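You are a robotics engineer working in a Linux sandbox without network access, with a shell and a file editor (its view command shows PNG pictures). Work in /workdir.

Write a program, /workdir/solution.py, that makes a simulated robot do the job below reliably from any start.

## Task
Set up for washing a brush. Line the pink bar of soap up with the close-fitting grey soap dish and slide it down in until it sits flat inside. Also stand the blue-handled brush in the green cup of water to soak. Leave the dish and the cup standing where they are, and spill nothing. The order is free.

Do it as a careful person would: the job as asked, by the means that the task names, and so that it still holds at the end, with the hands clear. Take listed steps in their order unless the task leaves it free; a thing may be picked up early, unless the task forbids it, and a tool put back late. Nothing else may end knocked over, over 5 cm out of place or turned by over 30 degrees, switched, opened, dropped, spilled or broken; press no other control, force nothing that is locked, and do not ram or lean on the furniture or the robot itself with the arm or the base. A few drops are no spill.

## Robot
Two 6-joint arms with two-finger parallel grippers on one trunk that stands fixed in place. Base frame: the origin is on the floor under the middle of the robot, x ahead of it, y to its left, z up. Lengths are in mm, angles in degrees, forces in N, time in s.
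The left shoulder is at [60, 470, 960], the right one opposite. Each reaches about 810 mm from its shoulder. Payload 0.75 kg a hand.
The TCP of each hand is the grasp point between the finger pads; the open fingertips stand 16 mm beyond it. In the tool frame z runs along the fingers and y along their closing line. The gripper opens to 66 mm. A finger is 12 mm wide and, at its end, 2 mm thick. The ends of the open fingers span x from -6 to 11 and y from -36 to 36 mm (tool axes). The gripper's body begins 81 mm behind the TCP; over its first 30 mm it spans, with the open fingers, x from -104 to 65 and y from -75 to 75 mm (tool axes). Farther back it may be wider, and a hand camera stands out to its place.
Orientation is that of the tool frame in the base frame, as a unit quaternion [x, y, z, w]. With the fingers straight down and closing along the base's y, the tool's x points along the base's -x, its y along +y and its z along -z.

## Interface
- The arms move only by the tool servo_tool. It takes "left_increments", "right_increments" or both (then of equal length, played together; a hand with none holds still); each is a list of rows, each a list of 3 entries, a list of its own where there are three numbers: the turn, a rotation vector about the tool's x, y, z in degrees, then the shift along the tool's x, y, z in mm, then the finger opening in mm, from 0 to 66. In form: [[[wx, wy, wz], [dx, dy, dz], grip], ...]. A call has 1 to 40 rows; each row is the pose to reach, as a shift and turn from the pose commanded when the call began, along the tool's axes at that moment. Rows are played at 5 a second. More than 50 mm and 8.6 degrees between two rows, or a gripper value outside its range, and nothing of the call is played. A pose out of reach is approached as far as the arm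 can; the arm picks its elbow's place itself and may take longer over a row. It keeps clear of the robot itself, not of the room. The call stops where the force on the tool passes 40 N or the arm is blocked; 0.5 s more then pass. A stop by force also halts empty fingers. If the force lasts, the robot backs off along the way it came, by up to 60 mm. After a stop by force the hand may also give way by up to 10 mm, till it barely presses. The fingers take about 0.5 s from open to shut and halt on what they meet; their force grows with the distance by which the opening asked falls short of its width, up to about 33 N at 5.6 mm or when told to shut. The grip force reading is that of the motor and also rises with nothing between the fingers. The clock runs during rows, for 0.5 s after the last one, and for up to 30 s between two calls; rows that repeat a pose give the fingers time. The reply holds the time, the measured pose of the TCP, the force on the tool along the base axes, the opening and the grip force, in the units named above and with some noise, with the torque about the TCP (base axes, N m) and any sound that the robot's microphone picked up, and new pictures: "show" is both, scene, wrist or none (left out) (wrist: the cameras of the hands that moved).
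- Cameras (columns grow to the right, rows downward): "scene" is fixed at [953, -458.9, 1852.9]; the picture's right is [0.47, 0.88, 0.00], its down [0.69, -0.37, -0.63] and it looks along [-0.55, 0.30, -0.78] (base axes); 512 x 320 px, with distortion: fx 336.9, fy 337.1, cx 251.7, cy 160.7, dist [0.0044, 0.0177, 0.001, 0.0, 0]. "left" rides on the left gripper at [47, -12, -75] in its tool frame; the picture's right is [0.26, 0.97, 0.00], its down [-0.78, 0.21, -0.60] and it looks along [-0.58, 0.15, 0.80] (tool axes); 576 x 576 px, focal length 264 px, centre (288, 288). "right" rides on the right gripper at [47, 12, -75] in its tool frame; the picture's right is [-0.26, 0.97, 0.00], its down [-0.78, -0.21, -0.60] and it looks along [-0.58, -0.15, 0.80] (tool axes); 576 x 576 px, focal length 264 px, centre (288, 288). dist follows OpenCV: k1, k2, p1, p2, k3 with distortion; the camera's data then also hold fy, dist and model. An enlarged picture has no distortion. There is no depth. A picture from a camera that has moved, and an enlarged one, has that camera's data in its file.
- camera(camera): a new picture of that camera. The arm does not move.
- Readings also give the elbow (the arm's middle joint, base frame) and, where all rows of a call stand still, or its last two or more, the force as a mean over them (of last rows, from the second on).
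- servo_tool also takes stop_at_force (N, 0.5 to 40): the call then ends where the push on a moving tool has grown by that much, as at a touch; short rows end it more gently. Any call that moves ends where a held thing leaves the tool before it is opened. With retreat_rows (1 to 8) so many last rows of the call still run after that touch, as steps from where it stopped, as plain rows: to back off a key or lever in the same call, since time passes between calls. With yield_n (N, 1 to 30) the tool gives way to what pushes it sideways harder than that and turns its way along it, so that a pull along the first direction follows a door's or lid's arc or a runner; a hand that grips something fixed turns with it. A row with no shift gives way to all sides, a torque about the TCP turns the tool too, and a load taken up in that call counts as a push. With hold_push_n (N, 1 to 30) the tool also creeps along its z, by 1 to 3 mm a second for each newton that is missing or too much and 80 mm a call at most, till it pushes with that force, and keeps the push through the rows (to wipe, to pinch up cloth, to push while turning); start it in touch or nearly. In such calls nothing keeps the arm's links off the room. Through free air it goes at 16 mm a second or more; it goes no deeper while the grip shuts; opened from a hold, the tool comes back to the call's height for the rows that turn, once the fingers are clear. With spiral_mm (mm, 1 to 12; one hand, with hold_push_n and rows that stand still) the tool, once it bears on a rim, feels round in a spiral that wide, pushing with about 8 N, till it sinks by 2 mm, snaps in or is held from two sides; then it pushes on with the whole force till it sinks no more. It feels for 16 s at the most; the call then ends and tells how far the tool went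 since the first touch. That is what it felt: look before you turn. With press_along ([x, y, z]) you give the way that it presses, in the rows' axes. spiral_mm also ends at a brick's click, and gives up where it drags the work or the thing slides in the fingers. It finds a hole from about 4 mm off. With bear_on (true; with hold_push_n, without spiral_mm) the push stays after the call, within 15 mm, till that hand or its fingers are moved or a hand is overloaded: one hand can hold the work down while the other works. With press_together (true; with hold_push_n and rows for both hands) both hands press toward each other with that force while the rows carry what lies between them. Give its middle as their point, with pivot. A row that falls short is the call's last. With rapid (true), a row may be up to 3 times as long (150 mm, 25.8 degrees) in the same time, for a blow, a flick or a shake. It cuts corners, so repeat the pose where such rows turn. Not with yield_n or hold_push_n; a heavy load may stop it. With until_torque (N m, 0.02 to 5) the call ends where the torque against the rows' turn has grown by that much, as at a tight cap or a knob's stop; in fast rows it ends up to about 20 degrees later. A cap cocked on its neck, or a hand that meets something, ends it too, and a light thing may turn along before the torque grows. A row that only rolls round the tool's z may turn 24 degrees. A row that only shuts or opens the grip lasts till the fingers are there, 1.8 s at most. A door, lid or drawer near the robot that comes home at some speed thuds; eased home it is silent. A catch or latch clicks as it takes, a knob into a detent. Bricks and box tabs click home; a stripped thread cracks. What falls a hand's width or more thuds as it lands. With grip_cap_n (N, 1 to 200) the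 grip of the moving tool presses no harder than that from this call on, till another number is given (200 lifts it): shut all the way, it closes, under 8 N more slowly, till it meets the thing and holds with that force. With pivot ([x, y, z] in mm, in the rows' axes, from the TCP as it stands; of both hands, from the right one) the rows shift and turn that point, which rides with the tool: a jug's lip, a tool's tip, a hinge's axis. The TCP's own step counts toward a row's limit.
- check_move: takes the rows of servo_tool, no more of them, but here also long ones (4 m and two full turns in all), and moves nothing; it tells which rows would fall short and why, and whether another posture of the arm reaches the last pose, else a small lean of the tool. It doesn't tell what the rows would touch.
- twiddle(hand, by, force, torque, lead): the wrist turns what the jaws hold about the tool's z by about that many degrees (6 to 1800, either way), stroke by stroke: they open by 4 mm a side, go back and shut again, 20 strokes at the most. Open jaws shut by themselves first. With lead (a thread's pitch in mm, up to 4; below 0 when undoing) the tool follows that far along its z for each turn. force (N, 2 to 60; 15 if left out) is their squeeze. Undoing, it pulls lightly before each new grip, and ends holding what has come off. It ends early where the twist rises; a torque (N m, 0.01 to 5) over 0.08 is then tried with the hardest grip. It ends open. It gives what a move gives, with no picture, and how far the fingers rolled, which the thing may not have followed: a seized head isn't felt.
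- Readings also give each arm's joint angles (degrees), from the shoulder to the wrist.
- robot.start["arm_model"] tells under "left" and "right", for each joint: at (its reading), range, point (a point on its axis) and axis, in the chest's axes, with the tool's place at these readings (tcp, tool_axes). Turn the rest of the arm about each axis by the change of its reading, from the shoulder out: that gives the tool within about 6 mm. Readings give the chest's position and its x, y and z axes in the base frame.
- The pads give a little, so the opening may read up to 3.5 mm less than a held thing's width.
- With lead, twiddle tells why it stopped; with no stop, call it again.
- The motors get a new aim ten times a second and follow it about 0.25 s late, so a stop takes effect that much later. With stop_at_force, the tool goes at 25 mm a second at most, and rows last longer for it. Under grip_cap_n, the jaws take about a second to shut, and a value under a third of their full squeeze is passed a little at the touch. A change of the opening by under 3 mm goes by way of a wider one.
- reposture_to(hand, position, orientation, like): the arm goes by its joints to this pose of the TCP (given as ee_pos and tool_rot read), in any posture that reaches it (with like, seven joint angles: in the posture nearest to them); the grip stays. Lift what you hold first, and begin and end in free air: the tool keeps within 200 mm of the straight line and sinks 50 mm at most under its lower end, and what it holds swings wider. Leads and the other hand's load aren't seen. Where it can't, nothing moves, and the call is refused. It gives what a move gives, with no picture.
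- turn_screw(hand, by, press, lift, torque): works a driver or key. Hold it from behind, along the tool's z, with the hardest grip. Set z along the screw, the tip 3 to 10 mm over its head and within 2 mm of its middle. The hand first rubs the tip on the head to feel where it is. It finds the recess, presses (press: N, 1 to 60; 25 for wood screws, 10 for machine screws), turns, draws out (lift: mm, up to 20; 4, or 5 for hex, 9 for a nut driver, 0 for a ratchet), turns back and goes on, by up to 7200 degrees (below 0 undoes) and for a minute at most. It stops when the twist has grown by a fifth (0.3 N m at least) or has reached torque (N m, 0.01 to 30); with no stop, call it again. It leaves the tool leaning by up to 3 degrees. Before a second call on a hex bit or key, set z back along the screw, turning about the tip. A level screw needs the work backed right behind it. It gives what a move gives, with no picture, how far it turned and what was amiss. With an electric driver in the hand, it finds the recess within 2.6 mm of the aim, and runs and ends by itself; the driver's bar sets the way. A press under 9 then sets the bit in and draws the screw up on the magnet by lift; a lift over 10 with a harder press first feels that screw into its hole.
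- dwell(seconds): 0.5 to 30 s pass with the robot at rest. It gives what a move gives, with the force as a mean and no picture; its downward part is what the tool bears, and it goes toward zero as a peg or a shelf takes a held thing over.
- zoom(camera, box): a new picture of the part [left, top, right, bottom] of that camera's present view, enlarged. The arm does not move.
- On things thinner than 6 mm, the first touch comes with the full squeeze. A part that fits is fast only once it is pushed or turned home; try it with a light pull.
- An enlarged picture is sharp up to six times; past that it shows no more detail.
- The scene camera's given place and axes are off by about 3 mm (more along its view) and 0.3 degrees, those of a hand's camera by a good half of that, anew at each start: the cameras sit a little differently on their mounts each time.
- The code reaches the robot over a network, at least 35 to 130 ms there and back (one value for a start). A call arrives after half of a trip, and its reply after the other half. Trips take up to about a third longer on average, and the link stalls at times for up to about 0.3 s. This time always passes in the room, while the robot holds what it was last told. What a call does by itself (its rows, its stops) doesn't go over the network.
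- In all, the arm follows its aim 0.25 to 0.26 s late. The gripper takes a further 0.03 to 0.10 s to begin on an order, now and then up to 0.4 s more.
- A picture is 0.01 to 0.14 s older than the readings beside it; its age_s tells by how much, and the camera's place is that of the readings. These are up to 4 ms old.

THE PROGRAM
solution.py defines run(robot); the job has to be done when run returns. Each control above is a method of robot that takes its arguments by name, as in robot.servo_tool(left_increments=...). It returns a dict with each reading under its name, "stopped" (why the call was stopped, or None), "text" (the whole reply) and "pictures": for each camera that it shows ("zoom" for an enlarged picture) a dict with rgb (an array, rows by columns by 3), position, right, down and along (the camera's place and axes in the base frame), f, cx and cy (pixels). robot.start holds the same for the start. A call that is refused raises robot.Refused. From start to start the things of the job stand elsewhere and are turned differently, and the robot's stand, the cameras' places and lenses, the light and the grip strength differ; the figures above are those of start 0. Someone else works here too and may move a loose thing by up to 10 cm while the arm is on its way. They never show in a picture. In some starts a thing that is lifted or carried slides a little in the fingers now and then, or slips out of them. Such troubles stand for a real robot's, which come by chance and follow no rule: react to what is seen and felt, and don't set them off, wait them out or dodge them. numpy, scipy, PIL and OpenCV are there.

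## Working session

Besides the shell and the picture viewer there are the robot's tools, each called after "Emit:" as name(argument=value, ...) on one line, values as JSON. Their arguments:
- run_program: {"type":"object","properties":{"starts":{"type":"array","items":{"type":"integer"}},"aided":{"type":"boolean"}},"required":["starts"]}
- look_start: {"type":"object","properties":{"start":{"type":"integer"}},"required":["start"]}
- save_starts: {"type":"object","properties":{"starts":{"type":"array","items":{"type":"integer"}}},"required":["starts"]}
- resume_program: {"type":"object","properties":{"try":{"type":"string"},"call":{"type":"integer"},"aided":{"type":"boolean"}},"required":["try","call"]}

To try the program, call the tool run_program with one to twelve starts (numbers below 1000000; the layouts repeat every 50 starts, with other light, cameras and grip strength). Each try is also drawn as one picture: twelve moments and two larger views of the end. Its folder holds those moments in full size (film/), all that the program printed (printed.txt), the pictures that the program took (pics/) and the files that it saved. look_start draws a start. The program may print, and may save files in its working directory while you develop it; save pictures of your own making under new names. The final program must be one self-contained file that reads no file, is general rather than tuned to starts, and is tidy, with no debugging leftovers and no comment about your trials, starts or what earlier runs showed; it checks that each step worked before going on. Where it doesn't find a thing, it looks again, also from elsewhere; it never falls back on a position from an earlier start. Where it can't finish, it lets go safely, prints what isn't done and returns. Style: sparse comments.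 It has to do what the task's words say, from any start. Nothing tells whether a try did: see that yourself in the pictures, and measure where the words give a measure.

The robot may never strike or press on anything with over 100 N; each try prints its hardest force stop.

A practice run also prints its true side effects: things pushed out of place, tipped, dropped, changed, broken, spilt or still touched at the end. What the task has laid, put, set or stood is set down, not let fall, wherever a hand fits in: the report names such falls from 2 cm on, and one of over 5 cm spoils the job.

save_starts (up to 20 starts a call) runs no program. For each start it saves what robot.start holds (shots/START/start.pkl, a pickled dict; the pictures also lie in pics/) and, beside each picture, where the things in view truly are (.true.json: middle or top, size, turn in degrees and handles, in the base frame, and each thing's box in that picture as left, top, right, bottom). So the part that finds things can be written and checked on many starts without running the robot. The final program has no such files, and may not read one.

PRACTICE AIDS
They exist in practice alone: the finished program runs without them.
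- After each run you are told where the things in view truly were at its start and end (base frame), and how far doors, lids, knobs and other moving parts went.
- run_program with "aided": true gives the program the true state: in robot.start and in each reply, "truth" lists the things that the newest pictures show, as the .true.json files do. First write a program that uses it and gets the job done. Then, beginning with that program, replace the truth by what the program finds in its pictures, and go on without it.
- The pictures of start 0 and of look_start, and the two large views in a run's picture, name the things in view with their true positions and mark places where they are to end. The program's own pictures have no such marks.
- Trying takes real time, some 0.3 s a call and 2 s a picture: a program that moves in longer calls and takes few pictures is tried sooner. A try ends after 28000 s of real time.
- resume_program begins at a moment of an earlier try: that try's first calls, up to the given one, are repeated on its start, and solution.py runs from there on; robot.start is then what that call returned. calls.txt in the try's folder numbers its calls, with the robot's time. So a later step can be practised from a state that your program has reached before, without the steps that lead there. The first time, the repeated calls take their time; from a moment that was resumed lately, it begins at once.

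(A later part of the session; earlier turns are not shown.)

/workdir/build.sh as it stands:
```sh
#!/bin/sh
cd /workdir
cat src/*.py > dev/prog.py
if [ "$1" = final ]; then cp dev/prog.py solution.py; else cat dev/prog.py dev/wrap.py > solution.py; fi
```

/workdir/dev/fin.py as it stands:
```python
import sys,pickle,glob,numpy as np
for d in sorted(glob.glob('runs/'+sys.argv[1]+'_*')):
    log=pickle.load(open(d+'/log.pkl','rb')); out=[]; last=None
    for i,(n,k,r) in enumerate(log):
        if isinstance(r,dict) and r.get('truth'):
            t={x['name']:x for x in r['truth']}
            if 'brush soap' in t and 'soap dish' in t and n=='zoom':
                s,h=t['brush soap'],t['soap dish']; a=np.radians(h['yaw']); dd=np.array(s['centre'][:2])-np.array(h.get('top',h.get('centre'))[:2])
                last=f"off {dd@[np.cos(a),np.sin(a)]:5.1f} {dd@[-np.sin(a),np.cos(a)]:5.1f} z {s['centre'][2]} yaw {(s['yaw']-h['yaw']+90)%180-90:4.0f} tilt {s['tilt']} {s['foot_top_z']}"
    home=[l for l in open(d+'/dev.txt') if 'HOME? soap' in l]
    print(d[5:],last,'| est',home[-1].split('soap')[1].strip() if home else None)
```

Emit:
run_program(starts=[5,12,25], aided=true)

```text
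start 5: the program ran to its end; ended at 205 s after 161 calls; force stops 0; side effects: none; picture: runs/035_start5/film.png
truly, at the start (base frame, mm): brush soap middle [422.0, -210.0, 875.0], turned 1.0 degrees; soap dish top [456.0, -32.0, 870.0], turned -124.0 degrees; blue flat brush middle [432.0, 232.0, 866.0], turned -126.0 degrees; mixing cup middle [557.0, 167.0, 910.0], turned -104.0 degrees; blue flat brush bristles middle [371.0, 147.0, 864.0], turned to 0.4 degrees (shut 0.0, open 55.0); soap dish middle [456.0, -32.0, 872.0], turned -124.0 degrees
truly, at the end (base frame, mm): brush soap middle [455.0, -32.0, 884.0], turned 57.0 degrees; soap dish top [456.0, -32.0, 870.0], turned -124.0 degrees; blue flat brush middle [573.0, 138.0, 973.0], turned 116.0 degrees; mixing cup middle [557.0, 167.0, 910.0], turned -104.0 degrees
truly, parts that move: blue flat brush bristles turns from 0 (shut) to 55 (open) degrees: 0.4 at the start, -5.9 to 0.4 on the way, 0.4 at the end; wide flat brush bristles turns from 0 (shut) to 55 (open) degrees: 0.6 at the start, 0.6 to 0.6 on the way, 0.6 at the end
SLANTED soap
SLANTED brush
Done: the soap lies in the dish and the brush stands in the cup.
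cpu 27 calls 161

start 12: the program ran to its end; ended at 366 s after 271 calls; force stops 0; side effects: none; picture: runs/035_start12/film.png
truly, at the start (base frame, mm): brush soap middle [458.0, -185.0, 875.0], turned -164.0 degrees; soap dish top [500.0, -70.0, 870.0], turned 0.0 degrees; blue flat brush middle [501.0, 59.0, 866.0], turned 147.0 degrees; mixing cup middle [542.0, 326.0, 910.0], turned -148.0 degrees; blue flat brush bristles middle [412.0, 115.0, 864.0], turned to 0.4 degrees (shut 0.0, open 55.0); soap dish middle [500.0, -70.0, 872.0], turned 0.0 degrees
truly, at the end (base frame, mm): brush soap middle [497.0, -66.0, 884.0], turned -5.0 degrees; soap dish top [498.0, -66.0, 870.0], turned -3.0 degrees; blue flat brush middle [539.0, 293.0, 972.0], turned 87.0 degrees; mixing cup middle [542.0, 326.0, 910.0], turned -148.0 degrees; wide flat brush middle [620.0, -498.0, 866.0], turned 83.0 degrees
truly, parts that move: blue flat brush bristles turns from 0 (shut) to 55 (open) degrees: 0.4 at the start, 0 to 0.4 on the way, 0.3 at the end; wide flat brush bristles turns from 0 (shut) to 55 (open) degrees: 0.6 at the start, 0.6 to 0.6 on the way, 0.6 at the end; mist bottle button slides from 0 (shut) to 6 (open) mm: -0 at the start, -0 to -0 on the way, -0 at the end
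Setback: the soap is not where it was.
SLANTED soap
Setback: it slipped out.
Setback: it slipped out.
SLANTED brush
Done: the soap lies in the dish and the brush stands in the cup.
cpu 44 calls 271

start 25: the program ran to its end; ended at 232 s after 178 calls; force stops 0; side effects: none; picture: runs/035_start25/film.png
truly, at the start (base frame, mm): brush soap middle [304.0, -307.0, 875.0], turned -143.0 degrees; soap dish top [355.0, -84.0, 870.0], turned 145.0 degrees; blue flat brush middle [265.0, 227.0, 866.0], turned -128.0 degrees; mixing cup middle [398.0, 169.0, 910.0], turned 160.0 degrees; blue flat brush bristles middle [200.0, 144.0, 864.0], turned to 0.4 degrees (shut 0.0, open 55.0); soap dish middle [355.0, -84.0, 872.0], turned 145.0 degrees
truly, at the end (base frame, mm): brush soap middle [355.0, -81.0, 884.0], turned -38.0 degrees; soap dish top [356.0, -83.0, 870.0], turned 145.0 degrees; blue flat brush middle [380.0, 141.0, 972.0], turned 58.0 degrees; mixing cup middle [398.0, 169.0, 910.0], turned 160.0 degrees; wide flat brush middle [520.0, -548.0, 866.0], turned 83.0 degrees; wide flat brush bristles middle [533.0, -434.0, 866.0], turned to 0.6 degrees (shut 0.0, open 55.0); cobalt blue paint tube middle [610.0, -559.0, 871.0], turned -72.0 degrees
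truly, parts that move: blue flat brush bristles turns from 0 (shut) to 55 (open) degrees: 0.4 at the start, 0 to 0.5 on the way, 0.5 at the end; wide flat brush bristles turns from 0 (shut) to 55 (open) degrees: 0.6 at the start, 0.6 to 0.6 on the way, 0.6 at the end
The right hand is not clear yet: it slipped out.
SLANTED soap
Setback: the brush is not where it was.
SLANTED brush
Done: the soap lies in the dish and the brush stands in the cup.
cpu 30 calls 178
```

```bash
cd /workdir && cp -r src dev/src_v8 && ./build.sh
```

```text
(no output)
```

Emit:
run_program(starts=[306,310,313,314,315,317,318,320,323,326,327,331], aided=true)

```text
start 306: the program ran to its end; ended at 121 s after 98 calls; force stops 0; side effects: none; picture: runs/036_start306/film.png
truly, at the start (base frame, mm): brush soap middle [402.0, -241.0, 875.0], turned 137.0 degrees; soap dish top [542.0, -8.0, 870.0], turned -161.0 degrees; blue flat brush middle [391.0, 263.0, 866.0], turned -105.0 degrees; mixing cup middle [516.0, 301.0, 910.0], turned 5.0 degrees; blue flat brush bristles middle [363.0, 162.0, 864.0], turned to 0.4 degrees (shut 0.0, open 55.0); soap dish middle [542.0, -8.0, 872.0], turned -161.0 degrees
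truly, at the end (base frame, mm): brush soap middle [543.0, -9.0, 884.0], turned -160.0 degrees; soap dish top [542.0, -8.0, 870.0], turned -161.0 degrees; blue flat brush middle [540.0, 278.0, 972.0], turned 137.0 degrees; mixing cup middle [516.0, 301.0, 910.0], turned 5.0 degrees
truly, parts that move: blue flat brush bristles turns from 0 (shut) to 55 (open) degrees: 0.4 at the start, 0 to 0.5 on the way, 0.5 at the end; wide flat brush bristles turns from 0 (shut) to 55 (open) degrees: 0.6 at the start, 0.6 to 0.6 on the way, 0.6 at the end
Done: the soap lies in the dish and the brush stands in the cup.
cpu 16 calls 98

start 310: the program ran to its end; ended at 160 s after 129 calls; force stops 0; side effects: none; picture: runs/036_start310/film.png
truly, at the start (base frame, mm): brush soap middle [394.0, -358.0, 875.0], turned 84.0 degrees; soap dish top [437.0, -177.0, 870.0], turned 137.0 degrees; blue flat brush middle [364.0, 51.0, 866.0], turned -71.0 degrees; mixing cup middle [522.0, 223.0, 910.0], turned -81.0 degrees; soap dish middle [437.0, -177.0, 872.0], turned 137.0 degrees; blue flat brush bristles middle [398.0, -49.0, 864.0], turned to 0.4 degrees (shut 0.0, open 55.0)
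truly, at the end (base frame, mm): brush soap middle [439.0, -178.0, 884.0], turned 137.0 degrees; soap dish top [437.0, -177.0, 870.0], turned 137.0 degrees; blue flat brush middle [522.0, 190.0, 973.0], turned 88.0 degrees; mixing cup middle [522.0, 223.0, 910.0], turned -81.0 degrees; soap dish middle [437.0, -177.0, 872.0], turned 137.0 degrees; wide flat brush middle [620.0, -548.0, 866.0], turned 83.0 degrees; wide flat brush bristles middle [633.0, -434.0, 866.0], turned to 0.6 degrees (shut 0.0, open 55.0)
truly, parts that move: blue flat brush bristles turns from 0 (shut) to 55 (open) degrees: 0.4 at the start, -6.1 to 0.4 on the way, 0.4 at the end; wide flat brush bristles turns from 0 (shut) to 55 (open) degrees: 0.6 at the start, 0.6 to 0.6 on the way, 0.6 at the end
Setback: it slipped out.
Done: the soap lies in the dish and the brush stands in the cup.
cpu 22 calls 129

start 313: the program ran to its end; ended at 131 s after 108 calls; force stops 0; side effects: none; picture: runs/036_start313/film.png
truly, at the start (base frame, mm): brush soap middle [502.0, -192.0, 875.0], turned -74.0 degrees; soap dish top [538.0, -3.0, 870.0], turned 81.0 degrees; blue flat brush middle [343.0, 200.0, 866.0], turned -101.0 degrees; mixing cup middle [439.0, 368.0, 910.0], turned -159.0 degrees; blue flat brush bristles middle [323.0, 97.0, 864.0], turned to 0.4 degrees (shut 0.0, open 55.0); soap dish middle [538.0, -3.0, 872.0], turned 81.0 degrees; wide flat brush middle [620.0, -498.0, 866.0], turned 83.0 degrees
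truly, at the end (base frame, mm): brush soap middle [538.0, -4.0, 884.0], turned -99.0 degrees; soap dish top [538.0, -3.0, 870.0], turned 81.0 degrees; blue flat brush middle [437.0, 335.0, 973.0], turned 85.0 degrees; mixing cup middle [439.0, 368.0, 910.0], turned -159.0 degrees; wide flat brush middle [620.0, -498.0, 866.0], turned 83.0 degrees
truly, parts that move: blue flat brush bristles turns from 0 (shut) to 55 (open) degrees: 0.4 at the start, 0 to 0.4 on the way, 0.2 at the end; wide flat brush bristles turns from 0 (shut) to 55 (open) degrees: 0.6 at the start, 0.6 to 0.6 on the way, 0.6 at the end; mist bottle button slides from 0 (shut) to 6 (open) mm: -0 at the start, -0 to -0 on the way, -0 at the end
Done: the soap lies in the dish and the brush stands in the cup.
cpu 20 calls 108

start 314: the program ran to its end; ended at 139 s after 119 calls; force stops 0; side effects: none; picture: runs/036_start314/film.png
truly, at the start (base frame, mm): brush soap middle [427.0, -245.0, 875.0], turned -170.0 degrees; soap dish top [414.0, -33.0, 870.0], turned 61.0 degrees; blue flat brush middle [232.0, -13.0, 866.0], turned 92.0 degrees; mixing cup middle [389.0, 153.0, 910.0], turned -3.0 degrees; blue flat brush bristles middle [227.0, 92.0, 864.0], turned to 0.4 degrees (shut 0.0, open 55.0); soap dish middle [414.0, -33.0, 872.0], turned 61.0 degrees
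truly, at the end (base frame, mm): brush soap middle [415.0, -33.0, 884.0], turned -119.0 degrees; soap dish top [414.0, -33.0, 870.0], turned 61.0 degrees; blue flat brush middle [418.0, 169.0, 972.0], turned -149.0 degrees; mixing cup middle [389.0, 153.0, 910.0], turned -3.0 degrees; wide flat brush middle [520.0, -548.0, 866.0], turned 83.0 degrees; wide flat brush bristles middle [533.0, -434.0, 866.0], turned to 0.6 degrees (shut 0.0, open 55.0); cobalt blue paint tube middle [609.0, -559.0, 871.0], turned -72.0 degrees
truly, parts that move: blue flat brush bristles turns from 0 (shut) to 55 (open) degrees: 0.4 at the start, -12.2 to 0.4 on the way, 0.4 at the end; wide flat brush bristles turns from 0 (shut) to 55 (open) degrees: 0.6 at the start, 0.6 to 0.6 on the way, 0.6 at the end; mist bottle button slides from 0 (shut) to 6 (open) mm: -0 at the start, -0 to -0 on the way, -0 at the end
Setback: the soap is not where it was.
Done: the soap lies in the dish and the brush stands in the cup.
cpu 20 calls 119

start 315: the program ran to its end; ended at 135 s after 113 calls; force stops 0; side effects: none; picture: runs/036_start315/film.png
truly, at the start (base frame, mm): brush soap middle [522.0, -328.0, 875.0], turned -91.0 degrees; soap dish top [472.0, -32.0, 870.0], turned -68.0 degrees; blue flat brush middle [490.0, 125.0, 866.0], turned -144.0 degrees; mixing cup middle [478.0, 394.0, 910.0], turned 148.0 degrees; blue flat brush bristles middle [405.0, 64.0, 864.0], turned to 0.4 degrees (shut 0.0, open 55.0); soap dish middle [472.0, -32.0, 872.0], turned -68.0 degrees
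truly, at the end (base frame, mm): brush soap middle [474.0, -33.0, 884.0], turned -70.0 degrees; soap dish top [472.0, -32.0, 870.0], turned -67.0 degrees; blue flat brush middle [477.0, 361.0, 973.0], turned 88.0 degrees; mixing cup middle [478.0, 394.0, 910.0], turned 148.0 degrees
truly, parts that move: blue flat brush bristles turns from 0 (shut) to 55 (open) degrees: 0.4 at the start, 0 to 0.4 on the way, 0.4 at the end; wide flat brush bristles turns from 0 (shut) to 55 (open) degrees: 0.6 at the start, 0.6 to 0.6 on the way, 0.6 at the end
Done: the soap lies in the dish and the brush stands in the cup.
cpu 19 calls 113

start 317: the program ran to its end; ended at 115 s after 99 calls; force stops 0; side effects: none; picture: runs/036_start317/film.png
truly, at the start (base frame, mm): brush soap middle [462.0, -353.0, 875.0], turned 111.0 degrees; soap dish top [518.0, -175.0, 870.0], turned -160.0 degrees; blue flat brush middle [375.0, 84.0, 866.0], turned 124.0 degrees; mixing cup middle [544.0, 318.0, 910.0], turned 16.0 degrees; blue flat brush bristles middle [315.0, 171.0, 864.0], turned to 0.4 degrees (shut 0.0, open 55.0); soap dish middle [518.0, -175.0, 872.0], turned -160.0 degrees
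truly, at the end (base frame, mm): brush soap middle [516.0, -174.0, 884.0], turned 21.0 degrees; soap dish top [518.0, -175.0, 870.0], turned -160.0 degrees; blue flat brush middle [560.0, 346.0, 973.0], turned -123.0 degrees; mixing cup middle [544.0, 318.0, 910.0], turned 16.0 degrees; wide flat brush middle [620.0, -498.0, 866.0], turned 83.0 degrees
truly, parts that move: blue flat brush bristles turns from 0 (shut) to 55 (open) degrees: 0.4 at the start, -1.7 to 0.5 on the way, 0.5 at the end; wide flat brush bristles turns from 0 (shut) to 55 (open) degrees: 0.6 at the start, 0.6 to 0.6 on the way, 0.6 at the end
Done: the soap lies in the dish and the brush stands in the cup.
cpu 16 calls 99

start 318: the program ran to its end; ended at 129 s after 106 calls; force stops 0; side effects: none; picture: runs/036_start318/film.png
truly, at the start (base frame, mm): brush soap middle [426.0, -217.0, 875.0], turned -122.0 degrees; soap dish top [568.0, -50.0, 870.0], turned 86.0 degrees; blue flat brush middle [470.0, 115.0, 866.0], turned 137.0 degrees; mixing cup middle [506.0, 309.0, 910.0], turned 12.0 degrees; blue flat brush bristles middle [392.0, 186.0, 864.0], turned to 0.4 degrees (shut 0.0, open 55.0); soap dish middle [568.0, -50.0, 872.0], turned 86.0 degrees
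truly, at the end (base frame, mm): brush soap middle [569.0, -51.0, 884.0], turned -95.0 degrees; soap dish top [568.0, -50.0, 870.0], turned 86.0 degrees; blue flat brush middle [536.0, 323.0, 972.0], turned -154.0 degrees; mixing cup middle [506.0, 309.0, 910.0], turned 12.0 degrees
truly, parts that move: blue flat brush bristles turns from 0 (shut) to 55 (open) degrees: 0.4 at the start, 0 to 0.4 on the way, 0.2 at the end; wide flat brush bristles turns from 0 (shut) to 55 (open) degrees: 0.6 at the start, 0.6 to 0.6 on the way, 0.6 at the end
Done: the soap lies in the dish and the brush stands in the cup.
cpu 17 calls 106

start 320: the program ran to its end; ended at 121 s after 103 calls; force stops 0; side effects: none; picture: runs/036_start320/film.png
truly, at the start (base frame, mm): brush soap middle [552.0, -392.0, 875.0], turned -19.0 degrees; soap dish top [533.0, -176.0, 870.0], turned -64.0 degrees; blue flat brush middle [456.0, 120.0, 866.0], turned -118.0 degrees; mixing cup middle [589.0, 363.0, 910.0], turned 60.0 degrees; blue flat brush bristles middle [407.0, 27.0, 864.0], turned to 0.4 degrees (shut 0.0, open 55.0); soap dish middle [533.0, -176.0, 872.0], turned -64.0 degrees
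truly, at the end (base frame, mm): brush soap middle [533.0, -176.0, 884.0], turned -63.0 degrees; soap dish top [533.0, -176.0, 870.0], turned -64.0 degrees; blue flat brush middle [600.0, 332.0, 973.0], turned 109.0 degrees; mixing cup middle [589.0, 363.0, 910.0], turned 60.0 degrees
truly, parts that move: blue flat brush bristles turns from 0 (shut) to 55 (open) degrees: 0.4 at the start, 0 to 0.5 on the way, 0.5 at the end; wide flat brush bristles turns from 0 (shut) to 55 (open) degrees: 0.6 at the start, 0.6 to 0.6 on the way, 0.6 at the end; mist bottle button slides from 0 (shut) to 6 (open) mm: -0 at the start, -0 to -0 on the way, -0 at the end
Done: the soap lies in the dish and the brush stands in the cup.
cpu 21 calls 103

start 323: the program ran to its end; ended at 147 s after 114 calls; force stops 0; side effects: none; picture: runs/036_start323/film.png
truly, at the start (base frame, mm): brush soap middle [615.0, -394.0, 875.0], turned -46.0 degrees; soap dish top [504.0, 21.0, 870.0], turned -25.0 degrees; blue flat brush middle [484.0, 148.0, 866.0], turned 170.0 degrees; mixing cup middle [613.0, 383.0, 910.0], turned 146.0 degrees; blue flat brush bristles middle [381.0, 167.0, 864.0], turned to 0.4 degrees (shut 0.0, open 55.0); soap dish middle [504.0, 21.0, 872.0], turned -25.0 degrees
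truly, at the end (base frame, mm): brush soap middle [507.0, 27.0, 884.0], turned -20.0 degrees; soap dish top [504.0, 20.0, 870.0], turned -25.0 degrees; blue flat brush middle [624.0, 352.0, 973.0], turned 110.0 degrees; mixing cup middle [613.0, 383.0, 910.0], turned 146.0 degrees
truly, parts that move: blue flat brush bristles turns from 0 (shut) to 55 (open) degrees: 0.4 at the start, -0 to 0.4 on the way, 0.2 at the end; wide flat brush bristles turns from 0 (shut) to 55 (open) degrees: 0.6 at the start, 0.6 to 0.6 on the way, 0.6 at the end; mist bottle button slides from 0 (shut) to 6 (open) mm: -0 at the start, -0 to -0 on the way, -0 at the end
Done: the soap lies in the dish and the brush stands in the cup.
cpu 23 calls 114

start 326: the program ran to its end; ended at 151 s after 127 calls; force stops 0; side effects: none; picture: runs/036_start326/film.png
truly, at the start (base frame, mm): brush soap middle [519.0, -287.0, 875.0], turned -142.0 degrees; soap dish top [445.0, -74.0, 870.0], turned -157.0 degrees; blue flat brush middle [428.0, 204.0, 866.0], turned -77.0 degrees; mixing cup middle [596.0, 307.0, 910.0], turned -176.0 degrees; blue flat brush bristles middle [451.0, 102.0, 864.0], turned to 0.4 degrees (shut 0.0, open 55.0); soap dish middle [445.0, -74.0, 872.0], turned -157.0 degrees
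truly, at the end (base frame, mm): brush soap middle [445.0, -72.0, 884.0], turned 20.0 degrees; soap dish top [445.0, -74.0, 870.0], turned -157.0 degrees; blue flat brush middle [614.0, 279.0, 973.0], turned 119.0 degrees; mixing cup middle [596.0, 307.0, 910.0], turned -176.0 degrees
truly, parts that move: blue flat brush bristles turns from 0 (shut) to 55 (open) degrees: 0.4 at the start, 0 to 0.4 on the way, 0.4 at the end; wide flat brush bristles turns from 0 (shut) to 55 (open) degrees: 0.6 at the start, 0.6 to 0.6 on the way, 0.6 at the end; mist bottle button slides from 0 (shut) to 6 (open) mm: -0 at the start, -0 to -0 on the way, -0 at the end
Setback: the soap is not where it was.
Done: the soap lies in the dish and the brush stands in the cup.
cpu 24 calls 127

start 327: the program ran to its end; ended at 131 s after 115 calls; force stops 0; side effects: none; picture: runs/036_start327/film.png
truly, at the start (base frame, mm): brush soap middle [564.0, -316.0, 875.0], turned -112.0 degrees; soap dish top [514.0, 34.0, 870.0], turned -102.0 degrees; blue flat brush middle [397.0, -41.0, 866.0], turned 73.0 degrees; mixing cup middle [512.0, 319.0, 910.0], turned 81.0 degrees; blue flat brush bristles middle [428.0, 60.0, 864.0], turned to 0.4 degrees (shut 0.0, open 55.0); soap dish middle [514.0, 34.0, 872.0], turned -102.0 degrees
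truly, at the end (base frame, mm): brush soap middle [515.0, 35.0, 884.0], turned -102.0 degrees; soap dish top [514.0, 34.0, 870.0], turned -102.0 degrees; blue flat brush middle [519.0, 287.0, 972.0], turned 102.0 degrees; mixing cup middle [512.0, 319.0, 910.0], turned 81.0 degrees
truly, parts that move: blue flat brush bristles turns from 0 (shut) to 55 (open) degrees: 0.4 at the start, 0 to 0.4 on the way, 0.3 at the end; wide flat brush bristles turns from 0 (shut) to 55 (open) degrees: 0.6 at the start, 0.6 to 0.6 on the way, 0.6 at the end; mist bottle button slides from 0 (shut) to 6 (open) mm: -0 at the start, -0 to -0 on the way, -0 at the end
Done: the soap lies in the dish and the brush stands in the cup.
cpu 19 calls 115

start 331: the program ran to its end; ended at 152 s after 125 calls; force stops 0; side effects: none; picture: runs/036_start331/film.png
truly, at the start (base frame, mm): brush soap middle [525.0, -219.0, 875.0], turned -69.0 degrees; soap dish top [400.0, -69.0, 870.0], turned -44.0 degrees; blue flat brush middle [439.0, 68.0, 866.0], turned 158.0 degrees; mixing cup middle [489.0, 201.0, 910.0], turned 69.0 degrees; blue flat brush bristles middle [341.0, 107.0, 864.0], turned to 0.4 degrees (shut 0.0, open 55.0); soap dish middle [400.0, -69.0, 872.0], turned -44.0 degrees
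truly, at the end (base frame, mm): brush soap middle [402.0, -70.0, 884.0], turned -47.0 degrees; soap dish top [400.0, -69.0, 870.0], turned -44.0 degrees; blue flat brush middle [477.0, 170.0, 972.0], turned 69.0 degrees; mixing cup middle [489.0, 201.0, 910.0], turned 69.0 degrees; wide flat brush middle [620.0, -498.0, 866.0], turned 83.0 degrees
truly, parts that move: blue flat brush bristles turns from 0 (shut) to 55 (open) degrees: 0.4 at the start, 0 to 0.5 on the way, 0.5 at the end; wide flat brush bristles turns from 0 (shut) to 55 (open) degrees: 0.6 at the start, 0.6 to 0.6 on the way, 0.6 at the end; mist bottle button slides from 0 (shut) to 6 (open) mm: -0 at the start, -0 to -0 on the way, -0 at the end
Setback: the soap is not where it was.
Done: the soap lies in the dish and the brush stands in the cup.
cpu 19 calls 125
```

```bash
cd /workdir && python dev/fin.py 036 | cut -c1-66; ./build.sh final; md5sum solution.py; grep -c "DEV ONLY" solution.py; awk 'length>120' solution.py; python -c "import solution"
```

```text
036_start306 off  -0.6   1.3 z 884.0 yaw    1 tilt 0 [869.0, 899.0
036_start310 off  -2.1  -0.6 z 884.0 yaw    0 tilt 0 [869.0, 899.0
036_start313 off  -1.0  -0.2 z 884.0 yaw    0 tilt 0 [869.0, 899.0
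036_start314 off   0.5  -0.9 z 884.0 yaw    0 tilt 0 [869.0, 899.0
036_start315 off   1.7   1.5 z 884.0 yaw   -3 tilt 0 [869.0, 899.0
036_start317 off   1.5  -1.6 z 884.0 yaw    1 tilt 0 [869.0, 899.0
036_start318 off  -0.9  -1.1 z 884.0 yaw   -1 tilt 0 [869.0, 899.0
036_start320 off   0.0   0.0 z 884.0 yaw    1 tilt 0 [869.0, 899.0
036_start323 off  -0.2   7.6 z 884.0 yaw    5 tilt 0 [869.0, 899.0
036_start326 off  -0.8  -1.8 z 884.0 yaw   -3 tilt 0 [869.0, 899.0
036_start327 off  -1.2   0.8 z 884.0 yaw    0 tilt 0 [869.0, 899.0
036_start331 off   2.1   0.7 z 884.0 yaw   -3 tilt 0 [869.0, 899.0
04c5e4fbfcc3cc05a18f8f7650a351dd  solution.py
0
```

Emit:
run_program(starts=[401,402,404,407,408,409,419,421,432,438,442,446])

```text
start 401: the program ran to its end; ended at 233 s after 181 calls; force stops 0; side effects: none; picture: runs/037_start401/film.png
truly, at the start (base frame, mm): brush soap middle [563.0, -288.0, 875.0], turned -6.0 degrees; soap dish top [538.0, -132.0, 870.0], turned -61.0 degrees; blue flat brush middle [400.0, -2.0, 866.0], turned -70.0 degrees; mixing cup middle [472.0, 303.0, 910.0], turned -165.0 degrees; blue flat brush bristles middle [437.0, -100.0, 864.0], turned to 0.4 degrees (shut 0.0, open 55.0); soap dish middle [538.0, -132.0, 872.0], turned -61.0 degrees
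truly, at the end (base frame, mm): brush soap middle [537.0, -131.0, 884.0], turned 114.0 degrees; soap dish top [538.0, -132.0, 870.0], turned -61.0 degrees; blue flat brush middle [464.0, 271.0, 972.0], turned 78.0 degrees; mixing cup middle [472.0, 303.0, 910.0], turned -165.0 degrees
truly, parts that move: blue flat brush bristles turns from 0 (shut) to 55 (open) degrees: 0.4 at the start, 0 to 0.4 on the way, 0.3 at the end; wide flat brush bristles turns from 0 (shut) to 55 (open) degrees: 0.6 at the start, 0.6 to 0.6 on the way, 0.6 at the end; mist bottle button slides from 0 (shut) to 6 (open) mm: -0 at the start, -0 to -0 on the way, -0 at the end
Working on the soap.
Setback: it slipped out.
Working on the soap.
Working on the soap.
Setback: it slipped out.
Working on the soap.
Working on the brush.
Done: the soap lies in the dish and the brush stands in the cup.

start 402: the program ran to its end; ended at 113 s after 98 calls; force stops 0; side effects: none; picture: runs/037_start402/film.png
truly, at the start (base frame, mm): brush soap middle [457.0, -263.0, 875.0], turned 29.0 degrees; soap dish top [529.0, -86.0, 870.0], turned -139.0 degrees; blue flat brush middle [487.0, 33.0, 866.0], turned -168.0 degrees; mixing cup middle [520.0, 174.0, 910.0], turned -138.0 degrees; blue flat brush bristles middle [384.0, 11.0, 864.0], turned to 0.4 degrees (shut 0.0, open 55.0); soap dish middle [529.0, -86.0, 872.0], turned -139.0 degrees
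truly, at the end (base frame, mm): brush soap middle [528.0, -85.0, 884.0], turned 42.0 degrees; soap dish top [529.0, -86.0, 870.0], turned -139.0 degrees; blue flat brush middle [549.0, 190.0, 973.0], turned -153.0 degrees; mixing cup middle [520.0, 174.0, 910.0], turned -138.0 degrees
truly, parts that move: blue flat brush bristles turns from 0 (shut) to 55 (open) degrees: 0.4 at the start, 0 to 0.4 on the way, 0.3 at the end; wide flat brush bristles turns from 0 (shut) to 55 (open) degrees: 0.6 at the start, 0.6 to 0.6 on the way, 0.6 at the end
Working on the soap.
Working on the brush.
Done: the soap lies in the dish and the brush stands in the cup.

start 404: the program ran to its end; ended at 209 s after 158 calls; force stops 0; side effects: none; picture: runs/037_start404/film.png
truly, at the start (base frame, mm): brush soap middle [510.0, -252.0, 875.0], turned 71.0 degrees; soap dish top [553.0, -12.0, 870.0], turned 179.0 degrees; blue flat brush middle [554.0, 194.0, 866.0], turned 179.0 degrees; mixing cup middle [575.0, 309.0, 910.0], turned -141.0 degrees; blue flat brush bristles middle [449.0, 195.0, 864.0], turned to 0.4 degrees (shut 0.0, open 55.0); soap dish middle [553.0, -12.0, 872.0], turned 179.0 degrees
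truly, at the end (base frame, mm): brush soap middle [553.0, -10.0, 884.0], turned 5.0 degrees; soap dish top [553.0, -12.0, 870.0], turned 179.0 degrees; blue flat brush middle [596.0, 284.0, 972.0], turned 131.0 degrees; mixing cup middle [575.0, 309.0, 910.0], turned -141.0 degrees
truly, parts that move: blue flat brush bristles turns from 0 (shut) to 55 (open) degrees: 0.4 at the start, -38 to 0.5 on the way, 0.5 at the end; wide flat brush bristles turns from 0 (shut) to 55 (open) degrees: 0.6 at the start, 0.6 to 0.6 on the way, 0.6 at the end
Working on the soap.
Setback: the soap is not where it was.
Working on the soap.
Setback: it slipped out.
Working on the soap.
Setback: it slipped out.
Working on the soap.
Working on the brush.
Done: the soap lies in the dish and the brush stands in the cup.

start 407: the program ran to its end; ended at 124 s after 102 calls; force stops 0; side effects: none; picture: runs/037_start407/film.png
truly, at the start (base frame, mm): brush soap middle [510.0, -222.0, 875.0], turned 87.0 degrees; soap dish top [461.0, -47.0, 870.0], turned 148.0 degrees; blue flat brush middle [388.0, 292.0, 866.0], turned -76.0 degrees; mixing cup middle [531.0, 249.0, 910.0], turned 53.0 degrees; blue flat brush bristles middle [413.0, 190.0, 864.0], turned to 0.4 degrees (shut 0.0, open 55.0); soap dish middle [461.0, -47.0, 872.0], turned 148.0 degrees
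truly, at the end (base frame, mm): brush soap middle [461.0, -45.0, 884.0], turned -35.0 degrees; soap dish top [461.0, -47.0, 870.0], turned 148.0 degrees; blue flat brush middle [528.0, 216.0, 973.0], turned 88.0 degrees; mixing cup middle [531.0, 249.0, 910.0], turned 53.0 degrees; wide flat brush middle [620.0, -448.0, 866.0], turned 83.0 degrees
truly, parts that move: blue flat brush bristles turns from 0 (shut) to 55 (open) degrees: 0.4 at the start, 0 to 0.4 on the way, 0.3 at the end; wide flat brush bristles turns from 0 (shut) to 55 (open) degrees: 0.6 at the start, 0.6 to 0.6 on the way, 0.6 at the end; mist bottle button slides from 0 (shut) to 6 (open) mm: -0 at the start, -0 to -0 on the way, -0 at the end
Working on the soap.
Working on the brush.
Done: the soap lies in the dish and the brush stands in the cup.

start 408: the program ran to its end; ended at 190 s after 139 calls; force stops 0; side effects: none; picture: runs/037_start408/film.png
truly, at the start (base frame, mm): brush soap middle [424.0, -196.0, 875.0], turned -45.0 degrees; soap dish top [544.0, 27.0, 870.0], turned -107.0 degrees; blue flat brush middle [443.0, 162.0, 866.0], turned 161.0 degrees; mixing cup middle [488.0, 265.0, 910.0], turned -96.0 degrees; blue flat brush bristles middle [343.0, 195.0, 864.0], turned to 0.4 degrees (shut 0.0, open 55.0); soap dish middle [544.0, 27.0, 872.0], turned -107.0 degrees
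truly, at the end (base frame, mm): brush soap middle [545.0, 28.0, 884.0], turned -108.0 degrees; soap dish top [544.0, 27.0, 870.0], turned -107.0 degrees; blue flat brush middle [483.0, 232.0, 972.0], turned 81.0 degrees; mixing cup middle [488.0, 265.0, 910.0], turned -96.0 degrees
truly, parts that move: blue flat brush bristles turns from 0 (shut) to 55 (open) degrees: 0.4 at the start, 0 to 0.4 on the way, 0.3 at the end; wide flat brush bristles turns from 0 (shut) to 55 (open) degrees: 0.6 at the start, 0.6 to 0.6 on the way, 0.6 at the end
Working on the soap.
Working on the brush.
Working on the brush.
Done: the soap lies in the dish and the brush stands in the cup.

start 409: the program ran to its end; ended at 208 s after 162 calls; force stops 0; side effects: none; picture: runs/037_start409/film.png
truly, at the start (base frame, mm): brush soap middle [457.0, -349.0, 875.0], turned 163.0 degrees; soap dish top [428.0, -146.0, 870.0], turned -169.0 degrees; blue flat brush middle [468.0, -13.0, 866.0], turned 163.0 degrees; mixing cup middle [507.0, 128.0, 910.0], turned -130.0 degrees; soap dish middle [428.0, -146.0, 872.0], turned -169.0 degrees; blue flat brush bristles middle [368.0, 18.0, 864.0], turned to 0.4 degrees (shut 0.0, open 55.0)
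truly, at the end (base frame, mm): brush soap middle [428.0, -145.0, 884.0], turned 12.0 degrees; soap dish top [428.0, -146.0, 870.0], turned -169.0 degrees; blue flat brush middle [514.0, 95.0, 972.0], turned 102.0 degrees; mixing cup middle [507.0, 128.0, 910.0], turned -130.0 degrees
truly, parts that move: blue flat brush bristles turns from 0 (shut) to 55 (open) degrees: 0.4 at the start, -0 to 2.1 on the way, 0.3 at the end; wide flat brush bristles turns from 0 (shut) to 55 (open) degrees: 0.6 at the start, 0.6 to 0.6 on the way, 0.6 at the end
Working on the soap.
Setback: the soap is not where it was.
Working on the soap.
Working on the brush.
Working on the brush.
Done: the soap lies in the dish and the brush stands in the cup.

start 419: the program ran to its end; ended at 137 s after 117 calls; force stops 0; side effects: none; picture: runs/037_start419/film.png
truly, at the start (base frame, mm): brush soap middle [472.0, -228.0, 875.0], turned -104.0 degrees; soap dish top [484.0, -30.0, 870.0], turned -148.0 degrees; blue flat brush middle [336.0, 232.0, 866.0], turned -86.0 degrees; mixing cup middle [483.0, 249.0, 910.0], turned -90.0 degrees; blue flat brush bristles middle [343.0, 127.0, 864.0], turned to 0.4 degrees (shut 0.0, open 55.0); soap dish middle [484.0, -30.0, 872.0], turned -148.0 degrees
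truly, at the end (base frame, mm): brush soap middle [483.0, -31.0, 884.0], turned -149.0 degrees; soap dish top [484.0, -30.0, 870.0], turned -148.0 degrees; blue flat brush middle [478.0, 216.0, 973.0], turned 76.0 degrees; mixing cup middle [483.0, 249.0, 910.0], turned -90.0 degrees; wide flat brush middle [620.0, -498.0, 866.0], turned 83.0 degrees
truly, parts that move: blue flat brush bristles turns from 0 (shut) to 55 (open) degrees: 0.4 at the start, -9.4 to 0.4 on the way, 0.2 at the end; wide flat brush bristles turns from 0 (shut) to 55 (open) degrees: 0.6 at the start, 0.6 to 0.6 on the way, 0.6 at the end
Working on the soap.
Setback: the soap is not where it was.
Working on the soap.
Working on the brush.
Done: the soap lies in the dish and the brush stands in the cup.

start 421: the program ran to its end; ended at 262 s after 187 calls; force stops 0; side effects: none; picture: runs/037_start421/film.png
truly, at the start (base frame, mm): brush soap middle [517.0, -227.0, 875.0], turned 74.0 degrees; soap dish top [537.0, -46.0, 870.0], turned 150.0 degrees; blue flat brush middle [471.0, 178.0, 866.0], turned -93.0 degrees; mixing cup middle [576.0, 109.0, 910.0], turned 43.0 degrees; blue flat brush bristles middle [465.0, 74.0, 864.0], turned to 0.4 degrees (shut 0.0, open 55.0); soap dish middle [537.0, -46.0, 872.0], turned 150.0 degrees
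truly, at the end (base frame, mm): brush soap middle [537.0, -46.0, 884.0], turned 152.0 degrees; soap dish top [536.0, -47.0, 870.0], turned 151.0 degrees; blue flat brush middle [609.0, 103.0, 972.0], turned 169.0 degrees; mixing cup middle [576.0, 109.0, 910.0], turned 43.0 degrees
truly, parts that move: blue flat brush bristles turns from 0 (shut) to 55 (open) degrees: 0.4 at the start, 0 to 0.4 on the way, 0.3 at the end; wide flat brush bristles turns from 0 (shut) to 55 (open) degrees: 0.6 at the start, 0.6 to 0.6 on the way, 0.6 at the end
Working on the soap.
Setback: it slipped out.
Working on the soap.
Setback: the soap is not where it was.
Working on the soap.
Setback: it slipped out.
Working on the soap.
Working on the soap.
Working on the brush.
Done: the soap lies in the dish and the brush stands in the cup.

start 432: the program ran to its end; ended at 118 s after 95 calls; force stops 0; side effects: none; picture: runs/037_start432/film.png
truly, at the start (base frame, mm): brush soap middle [558.0, -432.0, 875.0], turned 105.0 degrees; soap dish top [445.0, -37.0, 870.0], turned -12.0 degrees; blue flat brush middle [408.0, 286.0, 866.0], turned -87.0 degrees; mixing cup middle [565.0, 310.0, 910.0], turned -11.0 degrees; blue flat brush bristles middle [415.0, 181.0, 864.0], turned to 0.4 degrees (shut 0.0, open 55.0); soap dish middle [445.0, -37.0, 872.0], turned -12.0 degrees
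truly, at the end (base frame, mm): brush soap middle [444.0, -35.0, 884.0], turned 165.0 degrees; soap dish top [445.0, -37.0, 870.0], turned -12.0 degrees; blue flat brush middle [569.0, 277.0, 972.0], turned 97.0 degrees; mixing cup middle [565.0, 310.0, 910.0], turned -10.0 degrees
truly, parts that move: blue flat brush bristles turns from 0 (shut) to 55 (open) degrees: 0.4 at the start, -24.4 to 0.4 on the way, 0.3 at the end; wide flat brush bristles turns from 0 (shut) to 55 (open) degrees: 0.6 at the start, 0.6 to 0.6 on the way, 0.6 at the end; mist bottle button slides from 0 (shut) to 6 (open) mm: -0 at the start, -0 to -0 on the way, -0 at the end
Working on the soap.
Working on the brush.
Done: the soap lies in the dish and the brush stands in the cup.

start 438: the program ran to its end; ended at 138 s after 122 calls; force stops 0; side effects: none; picture: runs/037_start438/film.png
truly, at the start (base frame, mm): brush soap middle [509.0, -386.0, 875.0], turned 5.0 degrees; soap dish top [408.0, -14.0, 870.0], turned -99.0 degrees; blue flat brush middle [380.0, 194.0, 866.0], turned -90.0 degrees; mixing cup middle [499.0, 220.0, 910.0], turned 40.0 degrees; blue flat brush bristles middle [380.0, 89.0, 864.0], turned to 0.4 degrees (shut 0.0, open 55.0); soap dish middle [408.0, -14.0, 872.0], turned -99.0 degrees
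truly, at the end (base frame, mm): brush soap middle [410.0, -14.0, 884.0], turned -97.0 degrees; soap dish top [409.0, -14.0, 870.0], turned -98.0 degrees; blue flat brush middle [532.0, 216.0, 972.0], turned 173.0 degrees; mixing cup middle [499.0, 220.0, 910.0], turned 40.0 degrees; wide flat brush middle [620.0, -498.0, 866.0], turned 83.0 degrees
truly, parts that move: blue flat brush bristles turns from 0 (shut) to 55 (open) degrees: 0.4 at the start, 0 to 0.4 on the way, 0.4 at the end; wide flat brush bristles turns from 0 (shut) to 55 (open) degrees: 0.6 at the start, 0.6 to 0.6 on the way, 0.6 at the end; mist bottle button slides from 0 (shut) to 6 (open) mm: -0 at the start, -0 to -0 on the way, -0 at the end
Working on the soap.
Setback: the soap is not where it was.
Working on the soap.
Working on the brush.
Done: the soap lies in the dish and the brush stands in the cup.

start 442: the program ran to its end; ended at 174 s after 131 calls; force stops 0; side effects: none; picture: runs/037_start442/film.png
truly, at the start (base frame, mm): brush soap middle [499.0, -255.0, 875.0], turned 122.0 degrees; soap dish top [568.0, -65.0, 870.0], turned -56.0 degrees; blue flat brush middle [392.0, 109.0, 866.0], turned -100.0 degrees; mixing cup middle [581.0, 229.0, 910.0], turned -153.0 degrees; blue flat brush bristles middle [373.0, 6.0, 864.0], turned to 0.4 degrees (shut 0.0, open 55.0); soap dish middle [568.0, -65.0, 872.0], turned -56.0 degrees
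truly, at the end (base frame, mm): brush soap middle [565.0, -64.0, 884.0], turned 123.0 degrees; soap dish top [568.0, -65.0, 870.0], turned -56.0 degrees; blue flat brush middle [591.0, 198.0, 972.0], turned 109.0 degrees; mixing cup middle [581.0, 229.0, 910.0], turned -153.0 degrees
truly, parts that move: blue flat brush bristles turns from 0 (shut) to 55 (open) degrees: 0.4 at the start, -8.8 to 0.5 on the way, 0.5 at the end; wide flat brush bristles turns from 0 (shut) to 55 (open) degrees: 0.6 at the start, 0.6 to 0.6 on the way, 0.6 at the end
Working on the soap.
Working on the soap.
Working on the brush.
Done: the soap lies in the dish and the brush stands in the cup.

start 446: the program ran to its end; ended at 142 s after 113 calls; force stops 0; side effects: none; picture: runs/037_start446/film.png
truly, at the start (base frame, mm): brush soap middle [572.0, -168.0, 875.0], turned -127.0 degrees; soap dish top [435.0, 48.0, 870.0], turned -153.0 degrees; blue flat brush middle [535.0, 318.0, 866.0], turned -142.0 degrees; mixing cup middle [521.0, 193.0, 910.0], turned -100.0 degrees; blue flat brush bristles middle [452.0, 253.0, 864.0], turned to 0.4 degrees (shut 0.0, open 55.0); soap dish middle [435.0, 48.0, 872.0], turned -153.0 degrees
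truly, at the end (base frame, mm): brush soap middle [435.0, 49.0, 884.0], turned -153.0 degrees; soap dish top [434.0, 49.0, 870.0], turned -153.0 degrees; blue flat brush middle [519.0, 160.0, 972.0], turned 87.0 degrees; mixing cup middle [521.0, 193.0, 910.0], turned -100.0 degrees
truly, parts that move: blue flat brush bristles turns from 0 (shut) to 55 (open) degrees: 0.4 at the start, -16.7 to 0.5 on the way, 0.5 at the end; wide flat brush bristles turns from 0 (shut) to 55 (open) degrees: 0.6 at the start, 0.6 to 0.6 on the way, 0.6 at the end; mist bottle button slides from 0 (shut) to 6 (open) mm: -0 at the start, -0 to -0 on the way, -0 at the end
Working on the soap.
Working on the brush.
Done: the soap lies in the dish and the brush stands in the cup.
```

```bash
cd /workdir && cat > dev/ends.py <<'EOF'
import sys,glob,cv2,numpy as np
tiles=[]
for d in sorted(glob.glob('runs/'+sys.argv[1]+'_*')):
    z=sorted(glob.glob(d+'/pics/*_zoom.png'))[-2:]; row=[]
    for f in z:
        im=cv2.imread(f); h,w=im.shape[:2]; s=int(h*0.3) if f==z[0] else int(h*0.5)
        row.append(cv2.resize(im[h//2-s:h//2+s,w//2-s:w//2+s],(220,220),interpolation=cv2.INTER_AREA))
    t=np.hstack(row); cv2.putText(t,d.split('start')[1],(4,18),0,0.6,(0,0,255),2); tiles.append(t)
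while len(tiles)%3: tiles.append(0*tiles[0])
cv2.imwrite('v.png',np.vstack([np.hstack(tiles[i:i+3]) for i in range(0,len(tiles),3)]))
EOF
python dev/ends.py 037
```

```text
(no output)
```

View /workdir/v.png

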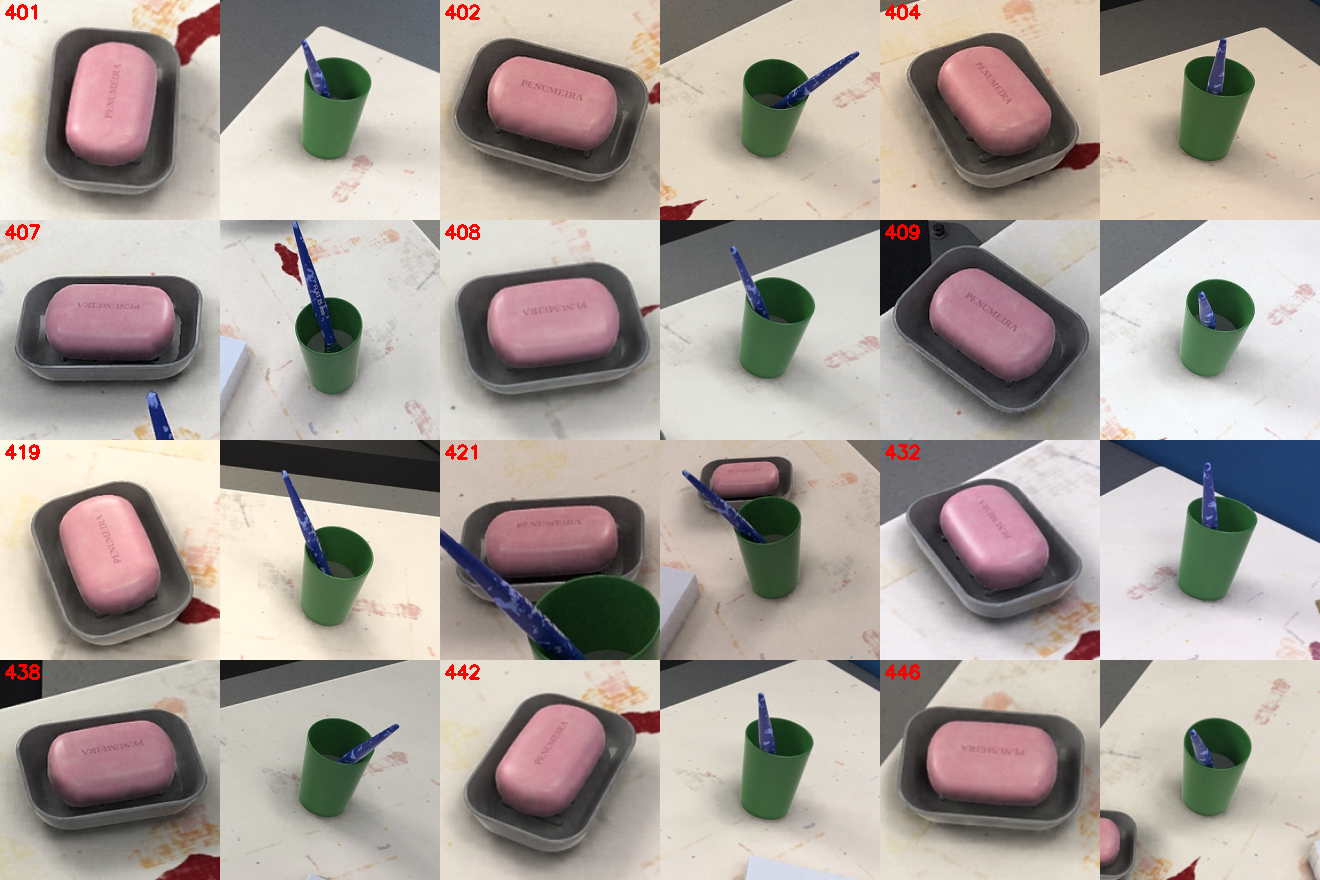

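```bash
cd /workdir && md5sum solution.py && wc -l solution.py && grep -n "open(\|truth\|imwrite\|pickle\|np.load\|np.save" solution.py; ls; cat dev/ends.py
```

```text
04c5e4fbfcc3cc05a18f8f7650a351dd  solution.py
1384 solution.py
build.sh
dev
lay.py
m0.png
m1.png
m2.png
m3.png
o.txt
o2.txt
pics
reach.py
replay.txt
runs
shots
solution.py
src
start0
tab.py
v.png
w.png
w0.png
w1.png
import sys,glob,cv2,numpy as np
tiles=[]
for d in sorted(glob.glob('runs/'+sys.argv[1]+'_*')):
    z=sorted(glob.glob(d+'/pics/*_zoom.png'))[-2:]; row=[]
    for f in z:
        im=cv2.imread(f); h,w=im.shape[:2]; s=int(h*0.3) if f==z[0] else int(h*0.5)
        row.append(cv2.resize(im[h//2-s:h//2+s,w//2-s:w//2+s],(220,220),interpolation=cv2.INTER_AREA))
    t=np.hstack(row); cv2.putText(t,d.split('start')[1],(4,18),0,0.6,(0,0,255),2); tiles.append(t)
while len(tiles)%3: tiles.append(0*tiles[0])
cv2.imwrite('v.png',np.vstack([np.hstack(tiles[i:i+3]) for i in range(0,len(tiles),3)]))
```

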